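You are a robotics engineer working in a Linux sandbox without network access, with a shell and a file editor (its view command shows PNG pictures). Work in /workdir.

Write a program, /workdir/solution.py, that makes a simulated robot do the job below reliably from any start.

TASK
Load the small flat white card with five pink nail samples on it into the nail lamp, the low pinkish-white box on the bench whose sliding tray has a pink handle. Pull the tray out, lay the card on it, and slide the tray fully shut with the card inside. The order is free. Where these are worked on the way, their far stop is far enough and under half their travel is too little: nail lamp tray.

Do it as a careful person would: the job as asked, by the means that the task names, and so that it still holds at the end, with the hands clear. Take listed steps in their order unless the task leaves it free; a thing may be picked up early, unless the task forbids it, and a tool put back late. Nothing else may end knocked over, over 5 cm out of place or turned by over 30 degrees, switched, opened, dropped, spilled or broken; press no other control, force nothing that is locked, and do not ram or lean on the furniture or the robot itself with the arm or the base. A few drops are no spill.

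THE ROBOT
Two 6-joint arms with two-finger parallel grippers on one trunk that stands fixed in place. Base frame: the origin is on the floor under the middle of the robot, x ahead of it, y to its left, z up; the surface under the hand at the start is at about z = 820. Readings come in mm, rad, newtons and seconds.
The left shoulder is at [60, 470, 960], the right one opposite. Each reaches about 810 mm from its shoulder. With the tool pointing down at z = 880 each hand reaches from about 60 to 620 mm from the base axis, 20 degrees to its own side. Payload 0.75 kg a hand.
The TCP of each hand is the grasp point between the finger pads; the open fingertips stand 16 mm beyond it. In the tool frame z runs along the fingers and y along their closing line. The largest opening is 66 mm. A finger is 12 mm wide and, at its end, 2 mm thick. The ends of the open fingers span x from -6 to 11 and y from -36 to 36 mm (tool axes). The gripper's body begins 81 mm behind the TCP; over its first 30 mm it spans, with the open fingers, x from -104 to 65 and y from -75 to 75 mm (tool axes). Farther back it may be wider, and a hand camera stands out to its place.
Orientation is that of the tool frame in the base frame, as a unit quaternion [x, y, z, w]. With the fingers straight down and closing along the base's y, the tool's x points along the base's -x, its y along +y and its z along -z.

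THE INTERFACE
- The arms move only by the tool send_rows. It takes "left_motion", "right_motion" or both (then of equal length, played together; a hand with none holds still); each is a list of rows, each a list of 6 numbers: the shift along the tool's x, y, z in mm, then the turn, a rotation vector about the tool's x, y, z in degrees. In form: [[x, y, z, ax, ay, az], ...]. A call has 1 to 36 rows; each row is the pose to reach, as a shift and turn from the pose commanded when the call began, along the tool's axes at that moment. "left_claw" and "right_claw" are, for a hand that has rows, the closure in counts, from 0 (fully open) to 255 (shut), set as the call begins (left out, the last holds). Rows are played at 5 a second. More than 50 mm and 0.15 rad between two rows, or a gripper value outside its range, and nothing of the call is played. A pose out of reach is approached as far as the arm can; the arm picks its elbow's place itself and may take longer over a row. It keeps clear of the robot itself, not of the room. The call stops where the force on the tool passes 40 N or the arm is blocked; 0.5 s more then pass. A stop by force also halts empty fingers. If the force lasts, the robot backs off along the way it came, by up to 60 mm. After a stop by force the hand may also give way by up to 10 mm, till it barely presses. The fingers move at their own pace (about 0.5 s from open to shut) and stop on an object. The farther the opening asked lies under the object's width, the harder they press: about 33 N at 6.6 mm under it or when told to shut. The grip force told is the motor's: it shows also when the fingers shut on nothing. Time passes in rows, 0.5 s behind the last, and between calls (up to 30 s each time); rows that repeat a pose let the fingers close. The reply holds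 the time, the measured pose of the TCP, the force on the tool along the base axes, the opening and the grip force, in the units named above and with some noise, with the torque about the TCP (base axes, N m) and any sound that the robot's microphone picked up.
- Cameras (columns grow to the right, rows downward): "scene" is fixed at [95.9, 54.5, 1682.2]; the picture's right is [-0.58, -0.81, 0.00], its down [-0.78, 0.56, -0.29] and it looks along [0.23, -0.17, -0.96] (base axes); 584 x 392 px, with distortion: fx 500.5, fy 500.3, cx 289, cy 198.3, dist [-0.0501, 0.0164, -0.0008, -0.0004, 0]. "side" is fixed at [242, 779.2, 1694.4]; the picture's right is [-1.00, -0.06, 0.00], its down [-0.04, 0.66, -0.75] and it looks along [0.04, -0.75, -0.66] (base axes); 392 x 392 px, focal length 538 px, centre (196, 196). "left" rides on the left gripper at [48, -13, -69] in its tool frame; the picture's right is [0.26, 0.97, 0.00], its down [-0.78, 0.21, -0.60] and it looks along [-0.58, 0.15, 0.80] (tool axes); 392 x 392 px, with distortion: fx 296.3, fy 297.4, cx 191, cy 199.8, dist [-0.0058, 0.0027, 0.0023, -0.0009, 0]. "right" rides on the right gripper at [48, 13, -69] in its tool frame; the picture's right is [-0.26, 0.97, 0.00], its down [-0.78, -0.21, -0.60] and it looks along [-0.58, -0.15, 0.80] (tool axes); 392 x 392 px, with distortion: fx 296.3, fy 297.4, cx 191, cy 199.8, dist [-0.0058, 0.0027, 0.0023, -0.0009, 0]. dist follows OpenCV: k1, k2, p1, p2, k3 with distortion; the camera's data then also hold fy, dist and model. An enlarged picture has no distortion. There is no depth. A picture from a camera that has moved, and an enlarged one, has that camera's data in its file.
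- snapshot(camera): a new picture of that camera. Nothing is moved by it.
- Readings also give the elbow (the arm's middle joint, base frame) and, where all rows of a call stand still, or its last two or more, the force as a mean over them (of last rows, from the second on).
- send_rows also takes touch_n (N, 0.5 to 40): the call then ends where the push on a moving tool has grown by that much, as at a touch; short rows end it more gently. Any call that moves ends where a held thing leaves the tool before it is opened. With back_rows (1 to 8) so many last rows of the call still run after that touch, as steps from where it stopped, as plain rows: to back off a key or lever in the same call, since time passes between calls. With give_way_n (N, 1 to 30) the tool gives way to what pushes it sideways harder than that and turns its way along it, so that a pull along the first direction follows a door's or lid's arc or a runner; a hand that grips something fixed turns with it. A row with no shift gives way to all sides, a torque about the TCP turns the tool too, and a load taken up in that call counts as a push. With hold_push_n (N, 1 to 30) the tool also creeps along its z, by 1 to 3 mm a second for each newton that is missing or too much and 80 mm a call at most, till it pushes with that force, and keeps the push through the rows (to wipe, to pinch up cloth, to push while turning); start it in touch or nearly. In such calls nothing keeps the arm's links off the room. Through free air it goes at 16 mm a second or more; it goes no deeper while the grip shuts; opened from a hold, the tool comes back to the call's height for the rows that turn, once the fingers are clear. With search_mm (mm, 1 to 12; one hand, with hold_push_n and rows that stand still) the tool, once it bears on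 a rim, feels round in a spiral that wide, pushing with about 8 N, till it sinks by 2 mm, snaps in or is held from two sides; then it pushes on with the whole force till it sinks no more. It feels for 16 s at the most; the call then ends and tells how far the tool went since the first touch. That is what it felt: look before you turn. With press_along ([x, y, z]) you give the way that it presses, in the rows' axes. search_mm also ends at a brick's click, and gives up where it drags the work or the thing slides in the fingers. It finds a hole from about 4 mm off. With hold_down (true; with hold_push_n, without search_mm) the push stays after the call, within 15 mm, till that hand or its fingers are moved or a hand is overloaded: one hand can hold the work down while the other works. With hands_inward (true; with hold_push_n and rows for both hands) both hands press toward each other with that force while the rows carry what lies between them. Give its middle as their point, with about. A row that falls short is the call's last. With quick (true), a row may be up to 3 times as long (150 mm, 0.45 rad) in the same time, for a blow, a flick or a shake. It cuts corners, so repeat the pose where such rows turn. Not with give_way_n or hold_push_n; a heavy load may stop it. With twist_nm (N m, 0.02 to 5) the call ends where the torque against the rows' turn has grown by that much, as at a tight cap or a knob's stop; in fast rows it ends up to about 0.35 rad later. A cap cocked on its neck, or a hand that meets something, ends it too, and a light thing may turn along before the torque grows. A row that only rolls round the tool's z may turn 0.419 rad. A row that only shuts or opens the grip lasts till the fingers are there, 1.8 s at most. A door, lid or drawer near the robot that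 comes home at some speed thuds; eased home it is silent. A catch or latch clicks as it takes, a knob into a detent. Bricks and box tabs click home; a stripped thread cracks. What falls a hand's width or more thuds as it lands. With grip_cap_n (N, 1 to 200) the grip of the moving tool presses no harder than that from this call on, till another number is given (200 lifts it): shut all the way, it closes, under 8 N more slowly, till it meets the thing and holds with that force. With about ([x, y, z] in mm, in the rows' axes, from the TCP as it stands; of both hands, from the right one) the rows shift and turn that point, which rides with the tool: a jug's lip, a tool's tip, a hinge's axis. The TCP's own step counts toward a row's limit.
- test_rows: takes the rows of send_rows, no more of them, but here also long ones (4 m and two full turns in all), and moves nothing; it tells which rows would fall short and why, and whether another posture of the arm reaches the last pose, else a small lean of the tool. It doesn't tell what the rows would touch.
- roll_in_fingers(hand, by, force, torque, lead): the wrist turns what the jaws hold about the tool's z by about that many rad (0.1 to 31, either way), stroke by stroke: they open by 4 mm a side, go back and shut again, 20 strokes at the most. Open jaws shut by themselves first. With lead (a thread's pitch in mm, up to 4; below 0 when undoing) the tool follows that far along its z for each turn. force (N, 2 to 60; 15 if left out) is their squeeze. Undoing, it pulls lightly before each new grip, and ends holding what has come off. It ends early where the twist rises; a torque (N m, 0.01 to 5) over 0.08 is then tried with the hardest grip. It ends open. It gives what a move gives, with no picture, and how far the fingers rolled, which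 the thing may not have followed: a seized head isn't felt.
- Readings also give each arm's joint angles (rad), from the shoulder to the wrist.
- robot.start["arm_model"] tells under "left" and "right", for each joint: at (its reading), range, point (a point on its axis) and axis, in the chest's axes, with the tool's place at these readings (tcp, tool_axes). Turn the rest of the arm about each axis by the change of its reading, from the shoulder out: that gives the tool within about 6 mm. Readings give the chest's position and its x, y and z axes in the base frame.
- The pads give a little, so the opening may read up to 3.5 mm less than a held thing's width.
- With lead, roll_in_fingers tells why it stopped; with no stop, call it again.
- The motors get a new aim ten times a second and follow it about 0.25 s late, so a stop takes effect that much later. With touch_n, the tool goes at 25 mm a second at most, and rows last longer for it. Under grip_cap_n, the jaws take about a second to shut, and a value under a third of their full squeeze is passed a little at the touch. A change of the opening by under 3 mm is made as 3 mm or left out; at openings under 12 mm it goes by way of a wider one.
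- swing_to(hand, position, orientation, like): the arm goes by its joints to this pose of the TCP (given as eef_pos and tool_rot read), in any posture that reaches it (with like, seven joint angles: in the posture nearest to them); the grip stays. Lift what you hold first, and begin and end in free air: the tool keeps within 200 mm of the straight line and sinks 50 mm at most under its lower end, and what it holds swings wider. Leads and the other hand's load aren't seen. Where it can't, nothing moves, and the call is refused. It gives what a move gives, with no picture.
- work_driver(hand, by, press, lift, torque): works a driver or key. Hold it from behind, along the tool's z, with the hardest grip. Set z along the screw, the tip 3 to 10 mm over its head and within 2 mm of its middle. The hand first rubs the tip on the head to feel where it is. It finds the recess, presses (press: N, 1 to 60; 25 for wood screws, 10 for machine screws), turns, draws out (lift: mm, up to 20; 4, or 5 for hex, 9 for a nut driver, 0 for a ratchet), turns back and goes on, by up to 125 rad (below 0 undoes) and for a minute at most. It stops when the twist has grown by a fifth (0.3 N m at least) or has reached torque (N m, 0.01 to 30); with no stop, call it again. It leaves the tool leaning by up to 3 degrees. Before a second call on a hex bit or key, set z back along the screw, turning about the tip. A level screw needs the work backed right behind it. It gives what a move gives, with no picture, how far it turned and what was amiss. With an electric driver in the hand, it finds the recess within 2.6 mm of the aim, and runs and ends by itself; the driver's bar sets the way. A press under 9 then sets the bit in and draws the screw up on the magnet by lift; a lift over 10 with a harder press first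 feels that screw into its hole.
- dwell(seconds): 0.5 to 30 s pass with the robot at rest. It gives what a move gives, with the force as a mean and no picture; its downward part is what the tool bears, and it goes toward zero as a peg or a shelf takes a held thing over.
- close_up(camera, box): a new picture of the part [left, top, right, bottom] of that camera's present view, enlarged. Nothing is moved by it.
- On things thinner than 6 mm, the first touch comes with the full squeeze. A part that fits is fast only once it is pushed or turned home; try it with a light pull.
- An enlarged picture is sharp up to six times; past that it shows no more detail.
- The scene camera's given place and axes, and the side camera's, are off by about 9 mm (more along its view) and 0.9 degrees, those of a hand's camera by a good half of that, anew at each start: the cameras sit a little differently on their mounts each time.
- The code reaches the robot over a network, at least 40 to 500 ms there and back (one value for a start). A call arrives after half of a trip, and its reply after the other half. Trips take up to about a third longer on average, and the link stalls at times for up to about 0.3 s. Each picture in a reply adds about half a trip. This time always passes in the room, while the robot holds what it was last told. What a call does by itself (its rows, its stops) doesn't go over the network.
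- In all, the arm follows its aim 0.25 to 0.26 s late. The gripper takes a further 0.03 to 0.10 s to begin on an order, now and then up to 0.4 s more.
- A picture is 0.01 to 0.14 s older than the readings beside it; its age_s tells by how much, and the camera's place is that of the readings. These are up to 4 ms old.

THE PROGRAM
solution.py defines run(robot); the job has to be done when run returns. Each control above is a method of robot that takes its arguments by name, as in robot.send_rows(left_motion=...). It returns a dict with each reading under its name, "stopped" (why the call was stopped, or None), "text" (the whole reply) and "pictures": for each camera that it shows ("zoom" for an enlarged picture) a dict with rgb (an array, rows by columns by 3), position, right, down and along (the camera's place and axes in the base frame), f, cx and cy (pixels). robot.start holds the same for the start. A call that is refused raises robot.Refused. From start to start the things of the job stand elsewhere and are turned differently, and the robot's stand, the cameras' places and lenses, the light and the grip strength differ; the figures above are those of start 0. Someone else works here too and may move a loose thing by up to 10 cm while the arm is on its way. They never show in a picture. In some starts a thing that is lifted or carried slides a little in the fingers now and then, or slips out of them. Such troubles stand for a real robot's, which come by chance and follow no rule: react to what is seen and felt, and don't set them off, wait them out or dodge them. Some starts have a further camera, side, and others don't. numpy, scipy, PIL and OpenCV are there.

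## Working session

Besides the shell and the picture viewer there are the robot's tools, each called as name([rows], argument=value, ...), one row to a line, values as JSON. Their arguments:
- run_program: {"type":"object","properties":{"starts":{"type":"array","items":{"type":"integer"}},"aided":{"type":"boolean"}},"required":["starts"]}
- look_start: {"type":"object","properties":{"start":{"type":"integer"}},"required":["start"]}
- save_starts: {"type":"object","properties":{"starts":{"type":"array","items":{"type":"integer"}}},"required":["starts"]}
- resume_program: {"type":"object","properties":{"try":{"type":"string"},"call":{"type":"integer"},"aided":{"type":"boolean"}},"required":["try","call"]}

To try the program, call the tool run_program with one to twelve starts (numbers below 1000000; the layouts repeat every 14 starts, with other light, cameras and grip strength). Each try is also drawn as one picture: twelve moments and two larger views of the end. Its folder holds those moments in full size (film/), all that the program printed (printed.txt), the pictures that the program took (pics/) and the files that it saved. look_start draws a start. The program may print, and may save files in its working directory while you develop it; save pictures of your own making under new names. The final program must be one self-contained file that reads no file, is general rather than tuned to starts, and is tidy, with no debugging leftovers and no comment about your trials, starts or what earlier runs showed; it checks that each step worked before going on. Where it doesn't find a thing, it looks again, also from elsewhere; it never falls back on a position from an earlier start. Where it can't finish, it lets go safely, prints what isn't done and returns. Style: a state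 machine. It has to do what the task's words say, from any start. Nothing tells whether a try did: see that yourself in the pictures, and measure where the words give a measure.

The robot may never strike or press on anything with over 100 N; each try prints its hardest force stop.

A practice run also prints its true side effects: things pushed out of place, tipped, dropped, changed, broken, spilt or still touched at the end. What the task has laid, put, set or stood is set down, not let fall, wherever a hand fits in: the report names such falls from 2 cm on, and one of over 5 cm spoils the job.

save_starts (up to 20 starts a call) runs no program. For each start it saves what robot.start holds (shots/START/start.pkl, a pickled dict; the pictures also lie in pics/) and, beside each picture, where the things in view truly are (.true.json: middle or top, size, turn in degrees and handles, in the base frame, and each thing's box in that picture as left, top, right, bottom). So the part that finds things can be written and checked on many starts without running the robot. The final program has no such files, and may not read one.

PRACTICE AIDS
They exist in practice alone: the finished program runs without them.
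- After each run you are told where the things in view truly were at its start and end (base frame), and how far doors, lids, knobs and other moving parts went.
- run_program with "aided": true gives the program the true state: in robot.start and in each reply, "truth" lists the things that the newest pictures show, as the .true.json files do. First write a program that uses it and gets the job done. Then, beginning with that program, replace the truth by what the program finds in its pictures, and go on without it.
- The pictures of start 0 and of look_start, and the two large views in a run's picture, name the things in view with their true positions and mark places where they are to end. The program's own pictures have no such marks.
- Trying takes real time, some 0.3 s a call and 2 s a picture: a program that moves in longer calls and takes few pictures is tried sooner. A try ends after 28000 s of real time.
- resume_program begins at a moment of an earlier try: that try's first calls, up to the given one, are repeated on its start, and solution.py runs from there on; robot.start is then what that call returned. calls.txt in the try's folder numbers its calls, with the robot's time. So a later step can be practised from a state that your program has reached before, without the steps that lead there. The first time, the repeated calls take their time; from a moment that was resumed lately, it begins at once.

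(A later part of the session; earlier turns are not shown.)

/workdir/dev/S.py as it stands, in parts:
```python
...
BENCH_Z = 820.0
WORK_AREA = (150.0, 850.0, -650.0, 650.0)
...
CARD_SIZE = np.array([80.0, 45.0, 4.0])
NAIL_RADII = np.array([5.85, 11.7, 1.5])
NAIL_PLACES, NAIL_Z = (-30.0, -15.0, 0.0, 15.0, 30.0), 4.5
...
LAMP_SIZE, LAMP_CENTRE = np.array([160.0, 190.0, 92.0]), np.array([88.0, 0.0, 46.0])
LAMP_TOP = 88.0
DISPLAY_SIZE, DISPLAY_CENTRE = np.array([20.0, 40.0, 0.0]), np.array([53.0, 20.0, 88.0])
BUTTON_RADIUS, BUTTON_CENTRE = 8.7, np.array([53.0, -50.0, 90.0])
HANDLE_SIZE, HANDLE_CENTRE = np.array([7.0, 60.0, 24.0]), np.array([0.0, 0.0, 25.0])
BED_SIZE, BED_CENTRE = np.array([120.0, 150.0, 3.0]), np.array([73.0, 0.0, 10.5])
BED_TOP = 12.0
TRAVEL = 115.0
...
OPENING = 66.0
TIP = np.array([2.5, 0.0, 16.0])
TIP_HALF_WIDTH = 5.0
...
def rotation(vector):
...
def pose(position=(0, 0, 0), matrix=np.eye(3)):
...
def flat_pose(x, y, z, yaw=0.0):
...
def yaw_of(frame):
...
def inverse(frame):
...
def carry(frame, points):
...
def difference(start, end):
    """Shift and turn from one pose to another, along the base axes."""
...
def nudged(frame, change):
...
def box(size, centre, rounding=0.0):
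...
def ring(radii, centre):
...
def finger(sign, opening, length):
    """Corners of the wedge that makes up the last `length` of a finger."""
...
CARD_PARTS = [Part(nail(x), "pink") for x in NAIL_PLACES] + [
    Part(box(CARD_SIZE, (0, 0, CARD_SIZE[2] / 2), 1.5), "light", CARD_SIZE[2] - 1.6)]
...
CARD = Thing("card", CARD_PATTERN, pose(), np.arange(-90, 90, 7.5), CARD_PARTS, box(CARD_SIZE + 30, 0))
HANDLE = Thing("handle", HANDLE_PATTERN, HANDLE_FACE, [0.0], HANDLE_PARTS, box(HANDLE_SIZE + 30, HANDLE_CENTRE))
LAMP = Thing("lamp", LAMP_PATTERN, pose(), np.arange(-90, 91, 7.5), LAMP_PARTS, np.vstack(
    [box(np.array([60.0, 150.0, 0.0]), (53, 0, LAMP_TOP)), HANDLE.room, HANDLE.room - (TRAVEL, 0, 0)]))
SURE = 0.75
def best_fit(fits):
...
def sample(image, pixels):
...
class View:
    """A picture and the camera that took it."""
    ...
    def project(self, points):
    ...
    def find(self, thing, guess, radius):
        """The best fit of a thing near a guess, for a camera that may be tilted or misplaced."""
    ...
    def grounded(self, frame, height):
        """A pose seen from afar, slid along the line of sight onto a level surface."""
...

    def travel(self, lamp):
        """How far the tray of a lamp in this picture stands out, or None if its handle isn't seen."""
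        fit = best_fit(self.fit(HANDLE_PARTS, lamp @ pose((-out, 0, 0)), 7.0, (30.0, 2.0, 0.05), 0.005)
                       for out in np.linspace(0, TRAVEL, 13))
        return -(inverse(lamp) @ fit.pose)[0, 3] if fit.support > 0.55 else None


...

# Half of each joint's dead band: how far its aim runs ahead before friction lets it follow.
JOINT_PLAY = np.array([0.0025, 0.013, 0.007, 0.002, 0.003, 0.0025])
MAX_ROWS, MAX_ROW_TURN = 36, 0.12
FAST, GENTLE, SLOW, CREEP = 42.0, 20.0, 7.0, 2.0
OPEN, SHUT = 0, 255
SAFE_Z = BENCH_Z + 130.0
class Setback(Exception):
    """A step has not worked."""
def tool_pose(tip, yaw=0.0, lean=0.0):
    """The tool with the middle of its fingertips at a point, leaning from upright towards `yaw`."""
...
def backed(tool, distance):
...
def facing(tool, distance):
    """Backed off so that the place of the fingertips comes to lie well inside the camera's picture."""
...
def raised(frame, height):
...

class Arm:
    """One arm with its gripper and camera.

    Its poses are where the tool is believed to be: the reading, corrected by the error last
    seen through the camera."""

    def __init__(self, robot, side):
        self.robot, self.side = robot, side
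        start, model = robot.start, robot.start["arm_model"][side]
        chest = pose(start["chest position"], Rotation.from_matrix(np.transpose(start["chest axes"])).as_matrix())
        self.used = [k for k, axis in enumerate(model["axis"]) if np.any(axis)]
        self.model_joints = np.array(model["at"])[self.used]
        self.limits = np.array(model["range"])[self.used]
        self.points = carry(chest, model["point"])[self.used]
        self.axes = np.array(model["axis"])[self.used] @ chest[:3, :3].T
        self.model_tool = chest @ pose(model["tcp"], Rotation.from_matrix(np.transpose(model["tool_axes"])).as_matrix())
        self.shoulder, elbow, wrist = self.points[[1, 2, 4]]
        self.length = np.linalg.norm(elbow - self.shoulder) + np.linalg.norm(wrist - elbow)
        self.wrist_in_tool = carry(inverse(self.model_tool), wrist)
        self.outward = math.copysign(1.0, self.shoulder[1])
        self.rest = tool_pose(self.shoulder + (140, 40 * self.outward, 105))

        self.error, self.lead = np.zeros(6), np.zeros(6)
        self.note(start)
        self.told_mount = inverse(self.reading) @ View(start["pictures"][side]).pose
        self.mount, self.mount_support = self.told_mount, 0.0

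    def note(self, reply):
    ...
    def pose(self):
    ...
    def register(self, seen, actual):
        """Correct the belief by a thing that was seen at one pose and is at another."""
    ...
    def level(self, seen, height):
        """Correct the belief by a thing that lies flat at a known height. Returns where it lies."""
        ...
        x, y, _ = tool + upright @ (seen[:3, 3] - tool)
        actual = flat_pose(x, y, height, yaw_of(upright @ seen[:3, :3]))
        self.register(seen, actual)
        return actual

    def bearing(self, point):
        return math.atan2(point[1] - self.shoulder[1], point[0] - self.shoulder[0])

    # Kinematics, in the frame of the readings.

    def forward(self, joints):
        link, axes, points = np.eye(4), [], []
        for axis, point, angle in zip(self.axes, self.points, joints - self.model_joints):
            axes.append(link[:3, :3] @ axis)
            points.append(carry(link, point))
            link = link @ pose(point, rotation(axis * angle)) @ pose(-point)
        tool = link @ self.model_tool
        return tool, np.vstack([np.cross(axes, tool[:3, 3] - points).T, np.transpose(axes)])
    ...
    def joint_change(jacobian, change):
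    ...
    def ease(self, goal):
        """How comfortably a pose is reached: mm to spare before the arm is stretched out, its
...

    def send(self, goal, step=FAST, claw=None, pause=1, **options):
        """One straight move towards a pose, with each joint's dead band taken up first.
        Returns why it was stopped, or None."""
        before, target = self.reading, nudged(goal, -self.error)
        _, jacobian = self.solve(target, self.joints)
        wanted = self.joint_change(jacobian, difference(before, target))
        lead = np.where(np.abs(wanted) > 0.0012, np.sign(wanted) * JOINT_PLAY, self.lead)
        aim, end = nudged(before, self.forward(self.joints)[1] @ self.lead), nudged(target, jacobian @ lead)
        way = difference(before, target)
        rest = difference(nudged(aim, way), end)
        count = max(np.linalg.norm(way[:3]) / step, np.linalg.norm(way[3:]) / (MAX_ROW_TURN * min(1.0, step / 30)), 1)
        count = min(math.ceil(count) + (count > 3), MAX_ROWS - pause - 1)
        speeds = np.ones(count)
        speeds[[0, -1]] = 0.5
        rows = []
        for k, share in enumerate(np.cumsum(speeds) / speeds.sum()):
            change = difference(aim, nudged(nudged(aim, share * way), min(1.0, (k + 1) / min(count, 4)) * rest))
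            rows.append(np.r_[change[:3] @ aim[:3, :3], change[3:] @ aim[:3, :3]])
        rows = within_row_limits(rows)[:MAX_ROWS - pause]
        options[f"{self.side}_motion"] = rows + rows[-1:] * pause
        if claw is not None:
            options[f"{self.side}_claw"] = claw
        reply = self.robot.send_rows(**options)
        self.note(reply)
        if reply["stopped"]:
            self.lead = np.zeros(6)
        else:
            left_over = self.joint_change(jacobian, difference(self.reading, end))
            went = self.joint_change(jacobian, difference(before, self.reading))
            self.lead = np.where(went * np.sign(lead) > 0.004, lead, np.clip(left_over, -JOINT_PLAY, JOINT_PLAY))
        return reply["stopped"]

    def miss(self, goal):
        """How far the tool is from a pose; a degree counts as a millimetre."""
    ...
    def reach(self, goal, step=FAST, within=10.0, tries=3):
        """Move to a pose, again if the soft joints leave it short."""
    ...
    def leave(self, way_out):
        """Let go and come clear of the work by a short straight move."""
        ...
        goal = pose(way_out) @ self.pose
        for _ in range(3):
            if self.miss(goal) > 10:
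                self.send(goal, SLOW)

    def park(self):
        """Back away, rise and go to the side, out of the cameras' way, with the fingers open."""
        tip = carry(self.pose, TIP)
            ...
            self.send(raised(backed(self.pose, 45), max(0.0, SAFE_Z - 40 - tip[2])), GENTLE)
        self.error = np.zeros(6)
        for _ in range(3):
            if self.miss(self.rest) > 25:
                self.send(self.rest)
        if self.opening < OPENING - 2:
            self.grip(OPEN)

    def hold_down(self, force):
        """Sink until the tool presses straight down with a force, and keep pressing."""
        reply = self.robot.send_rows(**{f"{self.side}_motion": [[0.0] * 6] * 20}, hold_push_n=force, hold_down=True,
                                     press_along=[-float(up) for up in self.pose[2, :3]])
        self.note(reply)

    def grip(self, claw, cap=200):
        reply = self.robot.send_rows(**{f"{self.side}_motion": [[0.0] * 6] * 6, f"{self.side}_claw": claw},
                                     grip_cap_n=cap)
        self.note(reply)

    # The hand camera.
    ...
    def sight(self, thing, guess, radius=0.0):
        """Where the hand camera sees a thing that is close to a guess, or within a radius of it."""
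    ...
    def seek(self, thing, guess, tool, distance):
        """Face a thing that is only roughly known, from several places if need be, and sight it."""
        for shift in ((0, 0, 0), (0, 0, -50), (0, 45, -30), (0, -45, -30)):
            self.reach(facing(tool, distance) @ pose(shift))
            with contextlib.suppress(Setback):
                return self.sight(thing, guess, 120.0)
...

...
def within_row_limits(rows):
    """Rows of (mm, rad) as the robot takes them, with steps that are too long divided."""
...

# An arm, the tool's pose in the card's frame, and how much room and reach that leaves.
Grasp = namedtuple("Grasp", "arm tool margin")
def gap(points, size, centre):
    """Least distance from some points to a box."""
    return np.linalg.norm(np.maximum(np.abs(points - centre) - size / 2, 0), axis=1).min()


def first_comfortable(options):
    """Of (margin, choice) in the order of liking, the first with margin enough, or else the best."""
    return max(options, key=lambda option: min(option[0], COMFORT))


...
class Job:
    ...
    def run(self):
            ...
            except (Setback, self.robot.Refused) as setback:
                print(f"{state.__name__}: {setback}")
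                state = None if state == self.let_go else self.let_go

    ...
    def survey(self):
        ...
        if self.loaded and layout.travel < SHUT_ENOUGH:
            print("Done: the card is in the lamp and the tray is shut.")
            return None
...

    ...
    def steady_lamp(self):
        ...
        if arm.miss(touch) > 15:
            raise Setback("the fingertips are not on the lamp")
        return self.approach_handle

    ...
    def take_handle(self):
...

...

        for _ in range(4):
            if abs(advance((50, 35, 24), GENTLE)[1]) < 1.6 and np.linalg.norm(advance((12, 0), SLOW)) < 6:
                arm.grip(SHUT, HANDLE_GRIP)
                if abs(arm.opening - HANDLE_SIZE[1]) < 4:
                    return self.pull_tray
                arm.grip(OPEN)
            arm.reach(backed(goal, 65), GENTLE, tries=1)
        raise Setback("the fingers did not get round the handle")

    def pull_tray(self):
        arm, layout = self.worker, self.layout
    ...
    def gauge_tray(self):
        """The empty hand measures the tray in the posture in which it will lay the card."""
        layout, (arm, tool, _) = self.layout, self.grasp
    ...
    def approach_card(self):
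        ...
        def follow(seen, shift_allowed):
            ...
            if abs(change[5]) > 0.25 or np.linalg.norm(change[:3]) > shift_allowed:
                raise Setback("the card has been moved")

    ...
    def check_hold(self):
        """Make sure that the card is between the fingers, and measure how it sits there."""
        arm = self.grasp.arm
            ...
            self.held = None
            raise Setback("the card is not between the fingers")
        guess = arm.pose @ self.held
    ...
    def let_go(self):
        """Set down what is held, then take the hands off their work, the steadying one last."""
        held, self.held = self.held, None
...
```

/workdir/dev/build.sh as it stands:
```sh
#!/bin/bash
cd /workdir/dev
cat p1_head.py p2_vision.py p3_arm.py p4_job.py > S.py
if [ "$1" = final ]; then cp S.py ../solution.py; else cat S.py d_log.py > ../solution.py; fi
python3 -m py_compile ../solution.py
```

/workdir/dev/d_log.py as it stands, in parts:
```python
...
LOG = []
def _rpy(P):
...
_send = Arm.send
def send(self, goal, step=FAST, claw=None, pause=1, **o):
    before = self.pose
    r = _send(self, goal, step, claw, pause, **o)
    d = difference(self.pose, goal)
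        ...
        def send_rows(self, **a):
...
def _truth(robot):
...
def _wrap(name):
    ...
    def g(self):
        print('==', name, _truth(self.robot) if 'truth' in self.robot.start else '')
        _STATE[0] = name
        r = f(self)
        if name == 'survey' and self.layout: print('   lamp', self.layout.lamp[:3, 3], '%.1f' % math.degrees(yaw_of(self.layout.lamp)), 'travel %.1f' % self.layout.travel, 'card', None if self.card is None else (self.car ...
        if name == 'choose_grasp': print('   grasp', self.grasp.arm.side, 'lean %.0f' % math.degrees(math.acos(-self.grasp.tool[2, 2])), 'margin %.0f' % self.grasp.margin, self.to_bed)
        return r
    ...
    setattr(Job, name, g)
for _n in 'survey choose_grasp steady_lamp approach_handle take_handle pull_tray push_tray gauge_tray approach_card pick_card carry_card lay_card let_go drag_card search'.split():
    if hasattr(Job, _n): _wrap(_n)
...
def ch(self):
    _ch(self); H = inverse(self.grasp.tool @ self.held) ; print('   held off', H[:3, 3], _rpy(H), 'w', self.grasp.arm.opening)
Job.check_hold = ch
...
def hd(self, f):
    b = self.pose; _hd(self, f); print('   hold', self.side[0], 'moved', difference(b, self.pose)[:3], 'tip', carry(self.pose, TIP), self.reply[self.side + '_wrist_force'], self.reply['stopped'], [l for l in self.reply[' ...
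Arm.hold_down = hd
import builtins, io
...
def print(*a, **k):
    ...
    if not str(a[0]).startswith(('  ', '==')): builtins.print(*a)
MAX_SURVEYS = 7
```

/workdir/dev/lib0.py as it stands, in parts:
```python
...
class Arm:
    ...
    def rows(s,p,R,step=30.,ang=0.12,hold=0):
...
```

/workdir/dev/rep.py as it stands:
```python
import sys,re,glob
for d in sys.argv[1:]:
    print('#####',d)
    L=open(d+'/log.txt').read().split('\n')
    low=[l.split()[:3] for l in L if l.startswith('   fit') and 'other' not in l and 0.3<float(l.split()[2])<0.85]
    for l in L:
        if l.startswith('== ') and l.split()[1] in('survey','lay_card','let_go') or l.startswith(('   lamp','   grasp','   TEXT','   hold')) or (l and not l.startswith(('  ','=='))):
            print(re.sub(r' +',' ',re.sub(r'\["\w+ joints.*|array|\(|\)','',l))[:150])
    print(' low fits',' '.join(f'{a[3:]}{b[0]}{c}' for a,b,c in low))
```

View /workdir/pics/a.png

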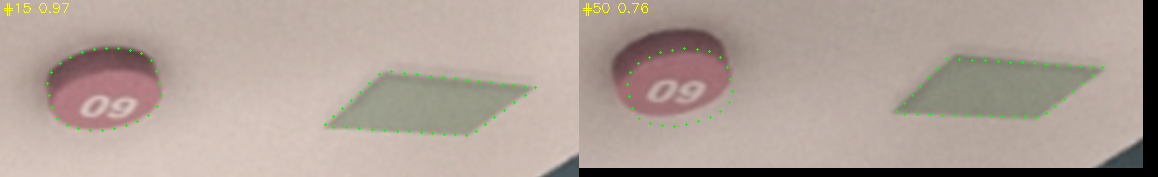

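```bash
cd /workdir/dev; mkdir -p old; cp p?_*.py d_log.py old/
python3 - <<'EOF'
import re
def sub(path, a, b):
    s=open(path).read(); assert s.count(a)==1,(path,a,s.count(a)); open(path,'w').write(s.replace(a,b))
P='p3_arm.py'
sub(P,'''# Half of each joint's dead band: how far its aim runs ahead before friction lets it follow.
JOINT_PLAY = np.array([0.0025, 0.013, 0.007, 0.002, 0.003, 0.0025])
''','''# Half of each joint's dead band: how far its aim runs ahead before friction lets it follow.
JOINT_PLAY = np.array([0.0025, 0.004, 0.007, 0.002, 0.003, 0.0025])
# The shoulder sticks and sags the more, the farther the arm reaches out (rad for each mm).
SHOULDER_PLAY, SHOULDER_SAG = 2.4e-5, 3e-5
''')
sub(P,'''        self.rest = tool_pose(self.shoulder + (140, 40 * self.outward, 105))
''','''        self.rest = self.upright(0.28 * self.outward)
''')
sub(P,'''    # Kinematics, in the frame of the readings.
''','''    def upright(self, bearing, radius=150.0, height=105.0):
        """The tool pointing down, so far from the shoulder; drawn in, unless told otherwise."""
        return tool_pose(self.shoulder + (radius * math.cos(bearing), radius * math.sin(bearing), height), bearing)

    # Kinematics, in the frame of the readings.
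''')
sub(P,'''        lead = np.where(np.abs(wanted) > 0.0012, np.sign(wanted) * JOINT_PLAY, self.lead)
        aim, end = nudged(before, self.forward(self.joints)[1] @ self.lead), nudged(target, jacobian @ lead)
        way''','''        play = JOINT_PLAY + SHOULDER_PLAY * np.abs(shoulder_lever(jacobian))
        lead = np.where(np.abs(wanted) > 0.0012, np.sign(wanted) * play, self.lead)
        aim, end = led(before, self.forward(self.joints)[1], self.lead), led(target, jacobian, lead)
        way''')
sub(P,'''            left_over = self.joint_change(jacobian, difference(self.reading, end))
''','''            left_over = lead + self.joint_change(jacobian, difference(self.reading, target))
''')
sub(P,'np.clip(left_over, -JOINT_PLAY, JOINT_PLAY))','np.clip(left_over, -play, play))')
sub(P,'''class Arm:
''','''def shoulder_lever(jacobian):
    return jacobian[2] * (0, 1, 0, 0, 0, 0)


def led(tool, jacobian, lead):
    """Where the motors aim while the tool is at a pose."""
    return nudged(tool, jacobian @ (lead + SHOULDER_SAG * shoulder_lever(jacobian)))


class Arm:
''')
sub(P,'def send(self, goal, step=FAST, claw=None, pause=1, **options):','def send(self, goal, step=FAST, **options):')
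sub(P,'MAX_ROWS - pause - 1)','MAX_ROWS - 2)')
sub(P,'''        rows = within_row_limits(rows)[:MAX_ROWS - pause]
        options[f"{self.side}_motion"] = rows + rows[-1:] * pause
        if claw is not None:
            options[f"{self.side}_claw"] = claw
        reply = self.robot.send_rows(**options)
''','''        rows = within_row_limits(rows)[:MAX_ROWS - 1]
        reply = self.robot.send_rows(**{f"{self.side}_motion": rows + rows[-1:]}, **options)
''')
sub(P,'''        for _ in range(3):
            if self.miss(goal) > 10:
                self.send(goal, SLOW)
''','''        for _ in range(4):
            if self.miss(goal) > 10:
                self.send(goal, SLOW)

    def unfold(self, goal):
        """From rest, swing round with the arm drawn in and then reach out, so as to pass no tall thing."""
        if self.miss(self.rest) < 60:
            self.reach(self.upright(self.bearing(goal[:3, 3])), within=25)
        self.reach(goal)
''')
sub(P,'''        """Back away, rise and go to the side, out of the cameras' way, with the fingers open."""''',
'''        """Rise, draw in and swing aside, out of the cameras' way, with the fingers open."""''')
sub(P,'''        self.error = np.zeros(6)
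        for _ in range(3):
            if self.miss(self.rest) > 25:
                self.send(self.rest)
''','''        self.error = np.zeros(6)
        for goal in (self.upright(self.bearing(tip)), self.rest):
            for _ in range(3):
                if self.miss(goal) > 30:
                    self.send(goal)
''')
sub(P,'''        """Sink until the tool presses straight down with a force, and keep pressing."""
        reply = self.robot.send_rows(**{f"{self.side}_motion": [[0.0] * 6] * 20}, hold_push_n=force, hold_down=True,
                                     press_along=[-float(up) for up in self.pose[2, :3]])
        self.note(reply)
''','''        """Sink until the tool presses down with a force, and keep pressing. The aim is a little
        inward, because the soft joints give way outward."""
        bearing = self.bearing(self.pose[:3, 3])
        way = -np.array([0.25 * math.cos(bearing), 0.25 * math.sin(bearing), 0.97]) @ self.pose[:3, :3]
        self.note(self.robot.send_rows(**{f"{self.side}_motion": [[0.0] * 6] * 20}, hold_push_n=force,
                                       hold_down=True, press_along=way.tolist()))

    def wipe(self, way, force):
        """Move along a level surface while pressing on it."""
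        self.send(pose(way) @ self.pose, SLOW, hold_push_n=force, press_along=(-self.pose[2, :3]).tolist())
''')
sub(P,'''        reply = self.robot.send_rows(**{f"{self.side}_motion": [[0.0] * 6] * 6, f"{self.side}_claw": claw},
                                     grip_cap_n=cap)
        self.note(reply)
''','''        self.note(self.robot.send_rows(**{f"{self.side}_motion": [[0.0] * 6] * 6, f"{self.side}_claw": claw},
                                       grip_cap_n=cap))
''')
sub(P,'''            self.reach(facing(tool, distance) @ pose(shift))
''','''            self.unfold(facing(tool, distance) @ pose(shift))
''')
sub('p2_vision.py','''    def travel(self, lamp):''','''    def clutter(self, point, radius):
        """How unevenly the bench around a point is coloured."""
        pixels = self.project(np.array([ring([r, r], point) for r in np.linspace(4, radius, 12)]))
        values = [np.nan_to_num(sample(self.channels[name], pixels), nan=-3.0) for name in ("brightness", "redness")]
        return float(np.diff(np.percentile(values, (2, 98), axis=(1, 2)), axis=0)[0] @ (1, 3))

    def travel(self, lamp):''')
EOF
cat > p4_job.py <<'EOF'


# ---------------------------------------------------------------- planning

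# Points on the open gripper and its camera, in the tool frame.
GRIPPER = np.vstack([finger(sign, OPENING, length) for sign in (-1, 1) for length in (10, 25, 40, 55, 70, 85)]
                    + [list(itertools.product((-45, 0, 45), np.linspace(-75, 75, 5), (-81,))),
                       list(itertools.product((-104, -75), (-25, 0, 25), (-81, -111))),
                       list(itertools.product((65,), (-25, 0, 25), (-65, -81, -96, -111)))])
CARD_RIM = np.array(list(itertools.product(np.linspace(-0.5, 0.5, 5), (-0.5, 0.5), (0.0,)))) * CARD_SIZE
PICK_LEANS = np.radians([15, 20, 25, 30, 35])
LONGEST_DRAG = 70.0

# A margin is the reach that an arm has to spare, in mm; a mm of room round the gripper counts threefold.
COMFORT, ROOM_WEIGHT, LEAST_MARGIN = 42.0, 3.0, 12.0

# An arm, the tool's pose in the card's frame, and the point to which the card is to go.
Move = namedtuple("Move", "arm tool spot")


def gap(points, size, centre):
    """Least distance from some points to a box."""
    return np.linalg.norm(np.maximum(np.abs(points - centre) - size / 2, 0), axis=1).min()


def first_comfortable(options):
    """Of (margin, choice) in the order of liking, the first with margin enough, or else the best."""
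    return max(options, key=lambda option: min(option[0], COMFORT))


def touching(point, yaw, lean):
    """The tool with the lower corner of its fingertips at the height of a point."""
    return raised(tool_pose(point, yaw, lean), TIP_HALF_WIDTH * math.sin(lean))


class Layout:
    """Where the lamp stands and how far its tray is out. Each plan is (margin, choice)."""

    def __init__(self, lamp, travel):
        self.lamp, self.travel = lamp, travel
        self.tray = lamp @ pose((-travel, 0, 0))
        self.is_open = travel > TRAVEL - 10
        self.bed_spot = carry(self.tray, (min(70.0, travel - 44), 0, BED_TOP))

    def over_bed(self, card):
        return bool(np.all(np.abs((inverse(self.tray) @ card)[:2, 3] - BED_CENTRE[:2]) < BED_SIZE[:2] / 2))

    def well_laid(self, card):
        rim = carry(inverse(self.tray) @ card, CARD_RIM)
        return bool(np.all(np.abs(rim - BED_CENTRE)[:, :2] < BED_SIZE[:2] / 2 + 3))

    def side_of(self, card):
        return math.copysign(1.0, (inverse(self.lamp) @ card)[1, 3])

    def spots_aside(self, side):
        """Places on the bench that are clear of the tray's path."""
        return [carry(self.lamp, (x, side * y, 0)) for y in (190, 240) for x in (-90, -140)]

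    def margin(self, arm, tool, card=None):
        """That of a tool pose; a card on the bench has to be clear of the tray as well."""
        gripper = carry(inverse(self.tray) @ tool, GRIPPER)
        gaps = [gap(gripper - (self.travel, 0, 0), LAMP_SIZE, LAMP_CENTRE), gap(gripper, HANDLE_SIZE, HANDLE_CENTRE)]
        if card is not None and card[2, 3] < BENCH_Z + BED_TOP / 2:
            rim = carry(inverse(self.tray) @ raised(card, BED_TOP), CARD_RIM)
            gaps.append(gap(np.vstack([gripper, rim]), BED_SIZE + (30, 0, 0), BED_CENTRE))
        return min(arm.ease(tool), ROOM_WEIGHT * min(gaps))

    def plan_lay(self, move):
        """The pose in which the card comes to lie."""
        arm, tool, spot = move
        cards = [flat_pose(*spot, arm.bearing(spot) + turn + math.pi - yaw_of(tool))
                 for turn in np.radians([0, -12, 12, -24, 24])]
        return first_comfortable((self.margin(arm, card @ tool, card), card) for card in cards)

    def plan_carry(self, arms, card, spot):
        """The most upright grasp by the long edges with which an arm takes the card to a spot."""
        options = [(-math.inf, None)]
        for lean, arm, yaw in itertools.product(PICK_LEANS, arms, (0.0, math.pi)):
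            if math.cos(yaw_of(card) + yaw - arm.bearing(card[:3, 3])) > -0.2:
                move = Move(arm, touching((0, 0, 0), yaw, lean), spot)
                margin = self.margin(arm, card @ move.tool, card)
                options.append((min(margin, self.plan_lay(move)[0]) if margin > 0 else margin, move))
        return first_comfortable(options)

    def plan_drag(self, arms, card):
        """Fingertips on the card, to slide it to where it is easier to take."""
        spot = self.bed_spot if self.over_bed(card) else self.spots_aside(self.side_of(card))[0]
        top = carry(card, (0, 0, NAIL_Z + NAIL_RADII[2]))
        options = []
        for turn, lean, arm in itertools.product(np.radians([0, -25, 25, -50, 50]), np.radians([25, 35, 42]), arms):
            tool = touching(top, arm.bearing(top) + turn, lean)
            options.append((self.margin(arm, facing(tool, 22)), Move(arm, inverse(card) @ tool, spot)))
        return first_comfortable(options)

    def plan_steadying(self, arm):
        """Fingertips on the lamp's top, well away from its button, with the hand leaning in from
        the side so as to leave the handle to the other."""
        points = [np.array([depth, 75 * arm.outward, LAMP_TOP]) for depth in (65, 85)]
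        point = next(point for point in points if np.linalg.norm(point - BUTTON_CENTRE) > 38)
        tools = [self.lamp @ touching(point, -math.radians(62) * arm.outward, lean)
                 for lean in np.radians([35, 40, 45, 50])]
        return first_comfortable((arm.ease(tool), tool) for tool in tools)

    def plan_pull(self, arm):
        """The tool's pose in the tray's frame for taking the handle by its ends."""
        tools = [tool_pose(HANDLE_CENTRE + (4, 0, -4), 0, lean) for lean in np.radians([35, 40, 45])]
        return first_comfortable((min(arm.ease(self.lamp @ pose((-out, 0, 0)) @ tool) for out in (0, TRAVEL)), tool)
                                 for tool in tools)


# ---------------------------------------------------------------- overview

# A close-up, and a thing's pose as it appears there.
Sighting = namedtuple("Sighting", "view pose")
BARE = 0.3


class Lookout:
    """Tells how things stand, by the fixed cameras or, where they fail, by the raised hands."""

    def __init__(self, robot, arms):
        self.robot, self.arms = robot, arms
        self.cameras = [camera for camera in ("scene", "side") if camera in robot.start["pictures"]]
        self.shut_readings, self.last_seen = {}, {}

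    def picture(self, camera):
        return View(self.robot.snapshot(camera=camera)["pictures"][camera])

    def close_up(self, camera, view, points):
        pixels = view.project(points)
        middle, half = (pixels.max(0) + pixels.min(0)) / 2, np.maximum(np.ptp(pixels, axis=0) / 2, 33)
        half = np.minimum(half, view.size / 2 - 1)
        middle = np.clip(middle, half, view.size - 1 - half)
        frame = [int(edge) for edge in np.r_[middle - half, middle + half]]
        return View(self.robot.close_up(camera=camera, box=frame)["pictures"]["zoom"])

    def watch(self, camera, view, thing):
        """The sighting of a thing anywhere on the bench, or None."""
        self.last_seen.pop((camera, thing.name), None)
        for score, guess in view.search(thing, flat_pose(0, 0, BENCH_Z), WORK_AREA, 4):
            if score > 0.3:
                zoom = self.close_up(camera, view, carry(guess, thing.room))
                fit = zoom.fit(thing.parts, guess, 6.0, 15.0, (0.002, 0.002, 0.1))
                if fit.support < SURE:
                    fit = zoom.find(thing, guess, 12.0)
                if fit.support > SURE:
                    self.last_seen[camera, thing.name] = fit.pose
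                    return Sighting(zoom, fit.pose)
        return None

    def look(self, camera, vantage=0):
        """The layout and the sighting of the card as one camera has them, each None if it isn't seen.
        What the camera first reads for the shut tray is its zero from then on."""
        view = self.picture(camera)
        lamp, card = self.watch(camera, view, LAMP), self.watch(camera, view, CARD)
        travel = lamp and lamp.view.travel(lamp.pose)
        if travel is None:
            return None, card
        zero = self.shut_readings.setdefault((camera, vantage), travel if abs(travel) < 8 else 0.0)
        return Layout(lamp.view.grounded(lamp.pose, BENCH_Z), travel - zero), card

    @staticmethod
    def combine(looks):
        """The first layout that was seen and, placed in it, the first card."""
        layout = next((seen for seen, _ in looks if seen), None)
        for seen, sighting in looks:
            if layout and sighting:
                transfer = layout.lamp @ inverse((seen or layout).lamp)
                on_bed, on_bench = (transfer @ sighting.view.grounded(sighting.pose, BENCH_Z + height)
                                    for height in (BED_TOP, 0.0))
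                return layout, on_bed if layout.over_bed(on_bed) else on_bench
        return layout, None

    def look_around(self, loaded):
        """The layout and the card's pose, each None if it isn't found."""
        looks = [self.look(camera) for camera in self.cameras]
        for bearing, arm in itertools.product(np.radians([45, 15]), self.arms):
            layout, card = self.combine(looks)
            if layout and (card is not None or loaded and not layout.is_open):
                break
            arm.unfold(arm.upright(-bearing * arm.outward, 320.0, 190.0))
            looks.append(self.look(arm.side, bearing))
            arm.park()
        return self.combine(looks)

    def still_there(self, thing, slack):
        """Whether a fixed camera sees a thing, if only in part, where it last saw it."""
        for camera in self.cameras:
            last = self.last_seen.get((camera, thing.name))
            if last is not None:
                zoom = self.close_up(camera, self.picture(camera), carry(last, thing.room))
                fit = best_fit(zoom.fit(thing.parts, last, reach, 15.0, 0.03) for reach in (3.0, 6.0, slack))
                shift = difference(zoom.grounded(last, BENCH_Z), zoom.grounded(fit.pose, BENCH_Z))
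                if fit.support > 0.5 and np.linalg.norm(shift[:3]) < slack:
                    return True
        return False

    def bare(self, spots):
        """Those of some spots around which nothing lies, or else the barest."""
        view = self.picture(self.cameras[0])
        clutter = [view.clutter(spot, 65.0) for spot in spots]
        return [spot for spot, level in zip(spots, clutter) if level <= max(BARE, min(clutter))]


# ---------------------------------------------------------------- the job

STEADYING_FORCE, DRAG_FORCE, HANDLE_GRIP, CARD_GRIP = 12.0, 4.0, 20.0, 10.0
SHUT_ENOUGH, OVERTRAVEL = 1.2, 4.0
CARRY_HEIGHT = 30.0
MAX_SURVEYS, MAX_SEARCHES, MAX_PUSHES, MAX_PICKS = 18, 3, 3, 2


class Job:
    """The state machine. Each state returns the next; all work, and every setback, leads through
    `let_go` back to `survey`, which looks at how things stand and chooses what to do."""

    def __init__(self, robot):
        self.arms = [Arm(robot, "right"), Arm(robot, "left")]
        self.lookout = Lookout(robot, self.arms)
        self.layout = self.card = None
        self.loaded = False
        self.worker = self.work_tray = None  # the arm at the handle, and its state there
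        self.move = self.work_card = None  # what is planned for the card, and the state that begins it
        self.error_at_tray = self.target = None
        self.held = None  # the card's pose in the tool frame
        self.engaged = []  # (arm, way out) for each hand that is at its work
        self.doubted = {}
        self.surveys = self.searches = self.pushes = self.picks = 0

    def run(self):
        state = self.survey
        while state:
            try:
                state = state()
            except Exception as setback:  # whatever has gone wrong, the hands let go safely
                print(f"{state.__name__}: {setback}")
                state = self.report if state == self.let_go else self.let_go

    def confirm(self, thing, place, slack):
        """Make sure that a thing has not been moved. As the arms may only be hiding it, the same
        place is not doubted twice."""
        doubted = self.doubted.get(thing.name)
        if doubted is None or np.linalg.norm((doubted - place)[:3, 3]) > slack:
            if not self.lookout.still_there(thing, slack):
                self.doubted[thing.name] = place
                raise Setback(f"the {thing.name} is no longer seen in its place")

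    # Deciding.

    def survey(self):
        self.surveys += 1
        for arm in self.arms:
            arm.park()
        layout, self.card = self.lookout.look_around(self.loaded)
        self.layout = layout
        if layout and (self.card is not None or layout.is_open):
            self.loaded = self.card is not None and layout.well_laid(self.card)
        if self.surveys >= MAX_SURVEYS:
            return self.report
        if layout and self.loaded:
            return self.choose_shutting
        return self.search if self.card is None else self.choose_move

    def search(self):
        """The lamp or the card is not in sight. Look again; the tray may be hiding the card."""
        self.searches += 1
        is_out = self.layout is not None and self.layout.travel > TRAVEL / 2
        if self.searches > MAX_SEARCHES and not is_out:
            return self.report
        if self.layout is None:
            return self.survey
        return self.move_tray(self.push_tray if is_out else self.take_handle)

    def choose_shutting(self):
        """Push the tray unless it is shut. If that does not help, open it to see what is in the way."""
        if self.layout.travel < SHUT_ENOUGH:
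            return self.report
        if self.pushes < MAX_PUSHES:
            return self.move_tray(self.push_tray)
        return self.move_tray(self.take_handle) if 5 < self.layout.travel and not self.layout.is_open else self.report

    def choose_move(self):
        """Carry the card to the tray; else out of the tray's path; else drag it to a better place."""
        layout, card, arms = self.layout, self.card, self.arms
        opened = layout if layout.is_open else Layout(layout.lamp, TRAVEL)
        margin, self.move = opened.plan_carry(arms, card, opened.bed_spot)
        if not layout.is_open:
            if margin > 2 * LEAST_MARGIN or layout.over_bed(card):
                return self.move_tray(self.take_handle)
            side = layout.side_of(card)
            spots = self.lookout.bare(layout.spots_aside(side) + layout.spots_aside(-side))
            margin, self.move = first_comfortable(layout.plan_carry(arms, card, spot) for spot in spots)
        if margin > LEAST_MARGIN and self.picks < MAX_PICKS:
            self.work_card = self.pick_card
            return self.gauge_tray if layout.is_open else self.approach_card
        margin, self.move = layout.plan_drag(arms, card)
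        if margin > LEAST_MARGIN / 2:
            self.work_card = self.drag_card
            return self.approach_card
        if layout.is_open and not layout.over_bed(card):
            return self.move_tray(self.push_tray)
        print("The card lies where no hand can get at it.")
        return self.report

    def move_tray(self, work):
        self.work_tray = work
        return self.steady_lamp

    # Working the tray.

    def steady_lamp(self):
        layout = self.layout
        arm, self.worker = first_comfortable(
            (min(layout.plan_steadying(helper)[0], layout.plan_pull(worker)[0]), (helper, worker))
            for helper, worker in itertools.permutations(self.arms))[1]
        touch = layout.plan_steadying(arm)[1]
        marks = pose(carry(layout.lamp, (DISPLAY_CENTRE + BUTTON_CENTRE) / 2), touch[:3, :3])
        arm.register(arm.seek(LAMP, layout.lamp, marks @ pose(matrix=rotation((0, 0.25, 0))), 160), layout.lamp)
        arm.reach(backed(marks, 100), within=6)
        arm.register(arm.sight(LAMP, layout.lamp), layout.lamp)
        arm.grip(SHUT)
        self.engaged.append((arm, (0, 0, 30)))
        arm.reach(raised(touch, 35), GENTLE, within=5)
        arm.reach(raised(touch, 10), GENTLE, within=4)
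        arm.hold_down(STEADYING_FORCE)
        if arm.miss(touch) > 15:
            raise Setback("the fingertips are not on the lamp")
        return self.approach_handle

    def approach_handle(self):
        arm, tray = self.worker, self.layout.tray
        goal = tray @ self.layout.plan_pull(arm)[1]
        arm.register(arm.seek(HANDLE, tray, goal, 125), tray)
        arm.reach(facing(goal, 75), within=5)
        arm.register(arm.sight(HANDLE, tray), tray)
        self.engaged.append((arm, -35 * goal[:3, 2]))
        return self.work_tray

    def take_handle(self):
        arm, tray = self.worker, self.layout.tray
        goal = tray @ self.layout.plan_pull(arm)[1]

        def advance(distances, step):
            for distance in distances:
                arm.reach(backed(goal, distance), step, within=3, tries=1)
                arm.register(arm.sight(HANDLE, tray), tray)
            return (inverse(goal) @ arm.pose)[:3, 3]

        for _ in range(4):
            if abs(advance((50, 35, 24), GENTLE)[1]) < 1.6 and np.linalg.norm(advance((12, 0), SLOW)) < 6:
                arm.grip(SHUT, HANDLE_GRIP)
                if abs(arm.opening - HANDLE_SIZE[1]) < 4:
                    return self.pull_tray
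                arm.grip(OPEN)
            arm.reach(backed(goal, 65), GENTLE, tries=1)
        raise Setback("the fingers did not get round the handle")

    def pull_tray(self):
        arm, layout = self.worker, self.layout
        self.pushes = 0
        start = arm.pose
        for short_of_stop, step in ((12, SLOW), (-3, CREEP)):
            way = max(0.0, TRAVEL - short_of_stop - layout.travel)
            arm.reach(pose(-way * layout.lamp[:3, 0]) @ start, step, within=2, tries=1)
        return self.let_go

    def push_tray(self):
        arm, layout = self.worker, self.layout
        tool = layout.plan_pull(arm)[1]
        leading_corner = TIP - (TIP_HALF_WIDTH, 0, 0)
        tool = pose(HANDLE_CENTRE - (HANDLE_SIZE[0] / 2, 0, 0) - carry(tool, leading_corner)) @ tool
        arm.reach(facing(layout.tray @ tool, 35), GENTLE, within=3, tries=1)
        arm.register(arm.sight(HANDLE, layout.tray), layout.tray)
        arm.grip(SHUT)
        arm.reach(layout.tray @ pose((-6, 0, 0)) @ tool, SLOW, within=3)
        if self.loaded and layout.is_open:
            self.confirm(CARD, self.card, 14.0)
        self.pushes += 1
        for out, step in ((min(12.0, layout.travel), SLOW), (-OVERTRAVEL, CREEP)):
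            arm.reach(layout.lamp @ pose((-out, 0, 0)) @ tool, step, within=OVERTRAVEL - 1, tries=2)
        return self.let_go

    # Working the card.

    def gauge_tray(self):
        """The empty hand measures the tray in the posture in which it will lay the card."""
        layout, (arm, tool, _) = self.layout, self.move
        lay = layout.plan_lay(self.move)[1] @ tool
        handle = pose(carry(layout.tray, HANDLE_CENTRE), lay[:3, :3])
        arm.register(arm.seek(HANDLE, layout.tray, handle, 140), layout.tray)
        arm.reach(facing(handle, 80), within=5)
        arm.register(arm.sight(HANDLE, layout.tray), layout.tray)
        self.error_at_tray = arm.error
        arm.reach(backed(handle, 120))
        return self.approach_card

    def approach_card(self):
        arm, tool, _ = self.move
        self.target = self.card

        def follow(seen, shift_allowed):
            if seen[:3, 0] @ self.target[:3, 0] < 0:
                seen = seen @ flat_pose(0, 0, 0, math.pi)
            before, self.target = self.target, arm.level(seen, self.card[2, 3])
            change = difference(before, self.target)
            if abs(change[5]) > 0.25 or np.linalg.norm(change[:3]) > shift_allowed:
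                raise Setback("the card has been moved")

        follow(arm.seek(CARD, self.target, self.target @ tool, 125), 65)
        for distance, shift_allowed in ((75, 20), (45, 10), (22, 5)):
            arm.reach(facing(self.target @ tool, distance), GENTLE, within=5, tries=2)
            follow(arm.sight(CARD, self.target), shift_allowed)
        self.engaged.append((arm, (0, 0, 25)))
        return self.work_card

    def drag_card(self):
        arm, tool, spot = self.move
        self.picks = 0
        arm.grip(SHUT)
        arm.reach(raised(self.target @ tool, 4), SLOW, within=3.5, tries=2)
        arm.hold_down(DRAG_FORCE)
        way = (spot - self.card[:3, 3]) * (1, 1, 0)
        arm.wipe(way / max(1.0, np.linalg.norm(way) / LONGEST_DRAG), DRAG_FORCE)
        return self.let_go

    def pick_card(self):
        arm, tool, _ = self.move
        self.picks += 1
        arm.reach(raised(self.target @ tool, -2.5), SLOW, within=3.5, tries=2)
        arm.grip(SHUT, CARD_GRIP)
        self.held = inverse(tool)
        self.check_hold()
        arm.reach(raised(self.target @ tool, CARRY_HEIGHT), SLOW, within=6)
        self.check_hold()
        self.picks = 0
        return self.carry_card

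    def check_hold(self):
        """Make sure that the card is between the fingers, and measure how it sits there."""
        arm = self.move.arm
        view = arm.look()
        if abs(arm.opening - CARD_SIZE[1]) > 5:
            raise Setback("the card is not between the fingers")
        guess = arm.pose @ self.held
        fit = view.fit(CARD_PARTS, guess, 5.0, 30.0, 0.1)
        if fit.support < SURE:
            fit = best_fit([fit] + [
                view.fit(CARD_PARTS, guess @ pose((shift, 0, 0), rotation((0, tilt, 0))), 5.0, 30.0, 0.1)
                for shift in (-14, -7, 0, 7, 14) for tilt in (-0.4, -0.2, 0, 0.2, 0.4)])
        if fit.support > 0.5:
            self.held = inverse(arm.pose) @ fit.pose

    def carry_card(self):
        """Carry the card low, so that a slip does no harm, and onto the tray from its side."""
        layout, (arm, tool, spot) = self.layout, self.move
        lifted, self.target = arm.pose, layout.plan_lay(self.move)[1]
        above = raised(self.target @ tool, BENCH_Z + CARRY_HEIGHT - spot[2])
        if layout.is_open and not layout.over_bed(self.card):
            across, side = layout.lamp[:3, 1], layout.side_of(self.card)
            x, y, _ = (inverse(layout.tray) @ self.card)[:3, 3]
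            if x < 30 and abs(y) < 120:
                arm.reach(pose((140 * side - y) * across) @ lifted, GENTLE)
            arm.error = self.error_at_tray
            arm.reach(pose(145 * side * across - 15 * layout.lamp[:3, 0]) @ above, GENTLE, within=6)
            self.check_hold()
            self.confirm(LAMP, layout.lamp, 8.0)
        elif layout.is_open:
            arm.error = self.error_at_tray
        arm.reach(above, GENTLE, within=6)
        self.check_hold()
        return self.lay_card

    def lay_card(self):
        arm, tool, _ = self.move
        goal = self.target @ tool
        rim = carry(goal @ self.held, CARD_RIM)
        shift = self.target[:3, 3] - rim.mean(0)
        shift[2] = max(0.0, self.target[2, 3] - rim[:, 2].min())
        arm.reach(pose(shift) @ goal, SLOW, within=5, tries=2)
        self.held = None
        return self.let_go

    # Ending.

    def let_go(self):
        """Set down what is held, then take the hands off their work, the steadying one last."""
        held, self.held = self.held, None
        if held is not None and abs(self.move.arm.opening - CARD_SIZE[1]) < 5:
            arm = self.move.arm
            card = arm.pose @ held
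            arm.send(raised(arm.pose, BENCH_Z + BED_TOP * self.layout.over_bed(card) - card[2, 3]), SLOW)
        while self.engaged:
            arm, way_out = self.engaged.pop()
            arm.leave(way_out)
            arm.park()
        return self.survey if self.surveys < MAX_SURVEYS else self.report

    def report(self):
        missing = [] if self.loaded else ["the card is not on the tray"]
        if self.layout is None:
            missing.append("the lamp is not in sight")
        elif self.layout.travel >= SHUT_ENOUGH:
            missing.append(f"the tray stands {self.layout.travel:.0f} mm out")
        print(f"Not done: {' and '.join(missing)}." if missing else "Done: the card is in the lamp and the tray is shut.")


def run(robot):
    Job(robot).run()
EOF
python3 - <<'EOF'
def sub(path, a, b):
    s=open(path).read(); assert s.count(a)==1,(path,a,s.count(a)); open(path,'w').write(s.replace(a,b))
D='d_log.py'
sub(D,'def send(self, goal, step=FAST, claw=None, pause=1, **o):','def send(self, goal, step=FAST, **o):')
sub(D,'r = _send(self, goal, step, claw, pause, **o)','r = _send(self, goal, step, **o)')
sub(D,"_truth(self.robot) if 'truth' in self.robot.start else ''","_truth(self.lookout.robot) if 'truth' in self.lookout.robot.start else ''")
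sub(D,'''        r = f(self)
''','''        try: r = f(self)
        except Setback: raise
        except Exception:
            import traceback; print(traceback.format_exc()); raise
''')
sub(D,'''        if name == 'choose_grasp': print('   grasp', self.grasp.arm.side, 'lean %.0f' % math.degrees(math.acos(-self.grasp.tool[2, 2])), 'margin %.0f' % self.grasp.margin, self.to_bed)''',
'''        if name == 'choose_move' and self.move: print('   grasp', self.move.arm.side, 'lean %.0f' % math.degrees(math.acos(-self.move.tool[2, 2])), 'spot', self.move.spot, r.__name__, getattr(self.work_card, '__name__', ''))''')
sub(D,"'survey choose_grasp steady_lamp","'survey choose_move steady_lamp")
sub(D,"inverse(self.grasp.tool @ self.held) ; print('   held off', H[:3, 3], _rpy(H), 'w', self.grasp.arm.opening)","inverse(self.move.tool @ self.held) ; print('   held off', H[:3, 3], _rpy(H), 'w', self.move.arm.opening)")
sub(D,"self.reply['stopped'], [l for l in self.reply['text'].split('\\n') if not l.startswith(('left_', 'right_', 'chest', 'time'))])","self.reply['stopped'])")
sub(D,'MAX_SURVEYS = 7','''MAX_SURVEYS = 9
_st = Lookout.still_there
def st(self, thing, slack):
    n = len(LOG); r = _st(self, thing, slack); print('   still_there', thing.name, r, ['%.2f' % e['fit'][1] for e in LOG[n:]]); return r
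Lookout.still_there = st''')
sub('rep.py',"'   TEXT','   hold')","'   TEXT','   hold','   still')")
EOF
./build.sh
cat > t8.py <<'EOF'
from S import *
import pickle,json,glob,time
np.set_printoptions(precision=2, suppress=True, linewidth=200)
class Rb: pass
for n in list(range(12))+[26,27]:
    r=Rb(); r.start=pickle.load(open(f'/workdir/shots/{n}/start.pkl','rb'))
    th={}
    for f in glob.glob(f'/workdir/shots/{n}/pics/*.true.json'):
        d=json.load(open(f)); d=d['things'] if isinstance(d,dict) else d
        for t in d: th[t['name']]=t
    arms=[Arm(r,'right'),Arm(r,'left')]
    c=th['nail lamp']['centre']; lay=Layout(flat_pose(c[0]-88,c[1],820),TRAVEL); cd=th['nail sample card']
    card=flat_pose(*cd['centre'][:2],820,math.radians(cd['yaw']))
    t=time.time(); m,mv=lay.plan_carry(arms,card,lay.bed_spot); t=time.time()-t
    v=View(r.start['pictures']['scene'])
    lean=lambda T: round(math.degrees(math.acos(-T[2,2])))
    print(n,'carry %.0f'%m,mv.arm.side,lean(mv.tool),'%.1fs'%t,'steady',[(round(lay.plan_steadying(a)[0]),lean(lay.plan_steadying(a)[1])) for a in arms],'pull',[(round(lay.plan_pull(a)[0]),lean(lay.plan_pull(a)[1])) for a in arms],'clutter',np.array([v.clutter(p,65) for p in lay.spots_aside(-1)+lay.spots_aside(1)]))
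print([round(a.ease(a.upright(-math.radians(b)*a.outward,320,190))) for a in arms for b in(45,15)],arms[0].limits.T)
EOF
python3 t8.py
```

```text
0 carry 33 right 25 0.1s steady [(44, 40), (98, 35)] pull [(17, 45), (83, 35)] clutter [1.68 0.83 2.04 0.88 2.37 2.12 2.17 2.16]
1 carry 22 right 30 0.1s steady [(43, 50), (119, 35)] pull [(-28, 45), (121, 35)] clutter [ 0.25  0.18  0.69  0.21 12.08 12.16 11.97 11.78]
2 carry 45 right 25 0.1s steady [(44, 45), (47, 40)] pull [(33, 45), (33, 45)] clutter [2.07 2.27 2.13 2.43 0.72 1.55 1.27 1.09]
3 carry 46 right 15 0.1s steady [(57, 35), (73, 35)] pull [(43, 35), (43, 35)] clutter [ 0.77  0.69  0.7   0.62  1.71  1.96  1.69 12.04]
4 carry 44 right 30 0.2s steady [(45, 40), (98, 35)] pull [(17, 45), (84, 35)] clutter [ 1.29  1.6   1.47  1.8  11.98 12.1  11.85 11.91]
5 carry 44 right 30 0.1s steady [(44, 40), (98, 35)] pull [(16, 45), (84, 35)] clutter [1.05 1.31 1.93 1.81 2.66 3.11 2.44 2.62]
6 carry 44 right 30 0.2s steady [(45, 40), (98, 35)] pull [(17, 45), (84, 35)] clutter [2.19 1.53 2.63 1.91 2.22 2.34 2.47 2.88]
7 carry 39 right 25 0.1s steady [(44, 40), (98, 35)] pull [(16, 45), (84, 35)] clutter [2.11 2.26 1.25 2.16 1.68 2.64 1.15 2.71]
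8 carry 0 right 15 0.0s steady [(44, 40), (98, 35)] pull [(16, 45), (84, 35)] clutter [1.81 1.4  1.82 1.4  2.56 2.3  2.63 2.33]
9 carry 39 right 25 0.1s steady [(44, 40), (98, 35)] pull [(16, 45), (84, 35)] clutter [ 2.84  2.5   2.93  2.63  2.3   2.08  2.07 12.06]
10 carry 44 right 30 0.3s steady [(44, 40), (98, 35)] pull [(16, 45), (84, 35)] clutter [2.09 0.39 1.67 1.2  2.06 2.11 2.57 2.14]
11 carry 0 right 15 0.0s steady [(32, 50), (55, 35)] pull [(-9, 45), (53, 35)] clutter [2.37 1.77 2.16 1.84 2.49 1.81 2.51 1.05]
26 carry 44 right 30 0.1s steady [(45, 40), (98, 35)] pull [(17, 45), (84, 35)] clutter [ 0.17  0.16  0.66  1.32 10.56 11.06  0.    0.  ]
27 carry 45 right 25 0.1s steady [(44, 45), (47, 40)] pull [(33, 45), (33, 45)] clutter [ 0.15  0.1   0.07  0.07 12.03 12.14 11.79 12.08]
[56, 56, 56, 56] [[-3.05 -1.82  0.03 -3.05 -1.83 -3.05]
 [ 3.05  1.22  3.11  3.05  2.2   3.05]]
```

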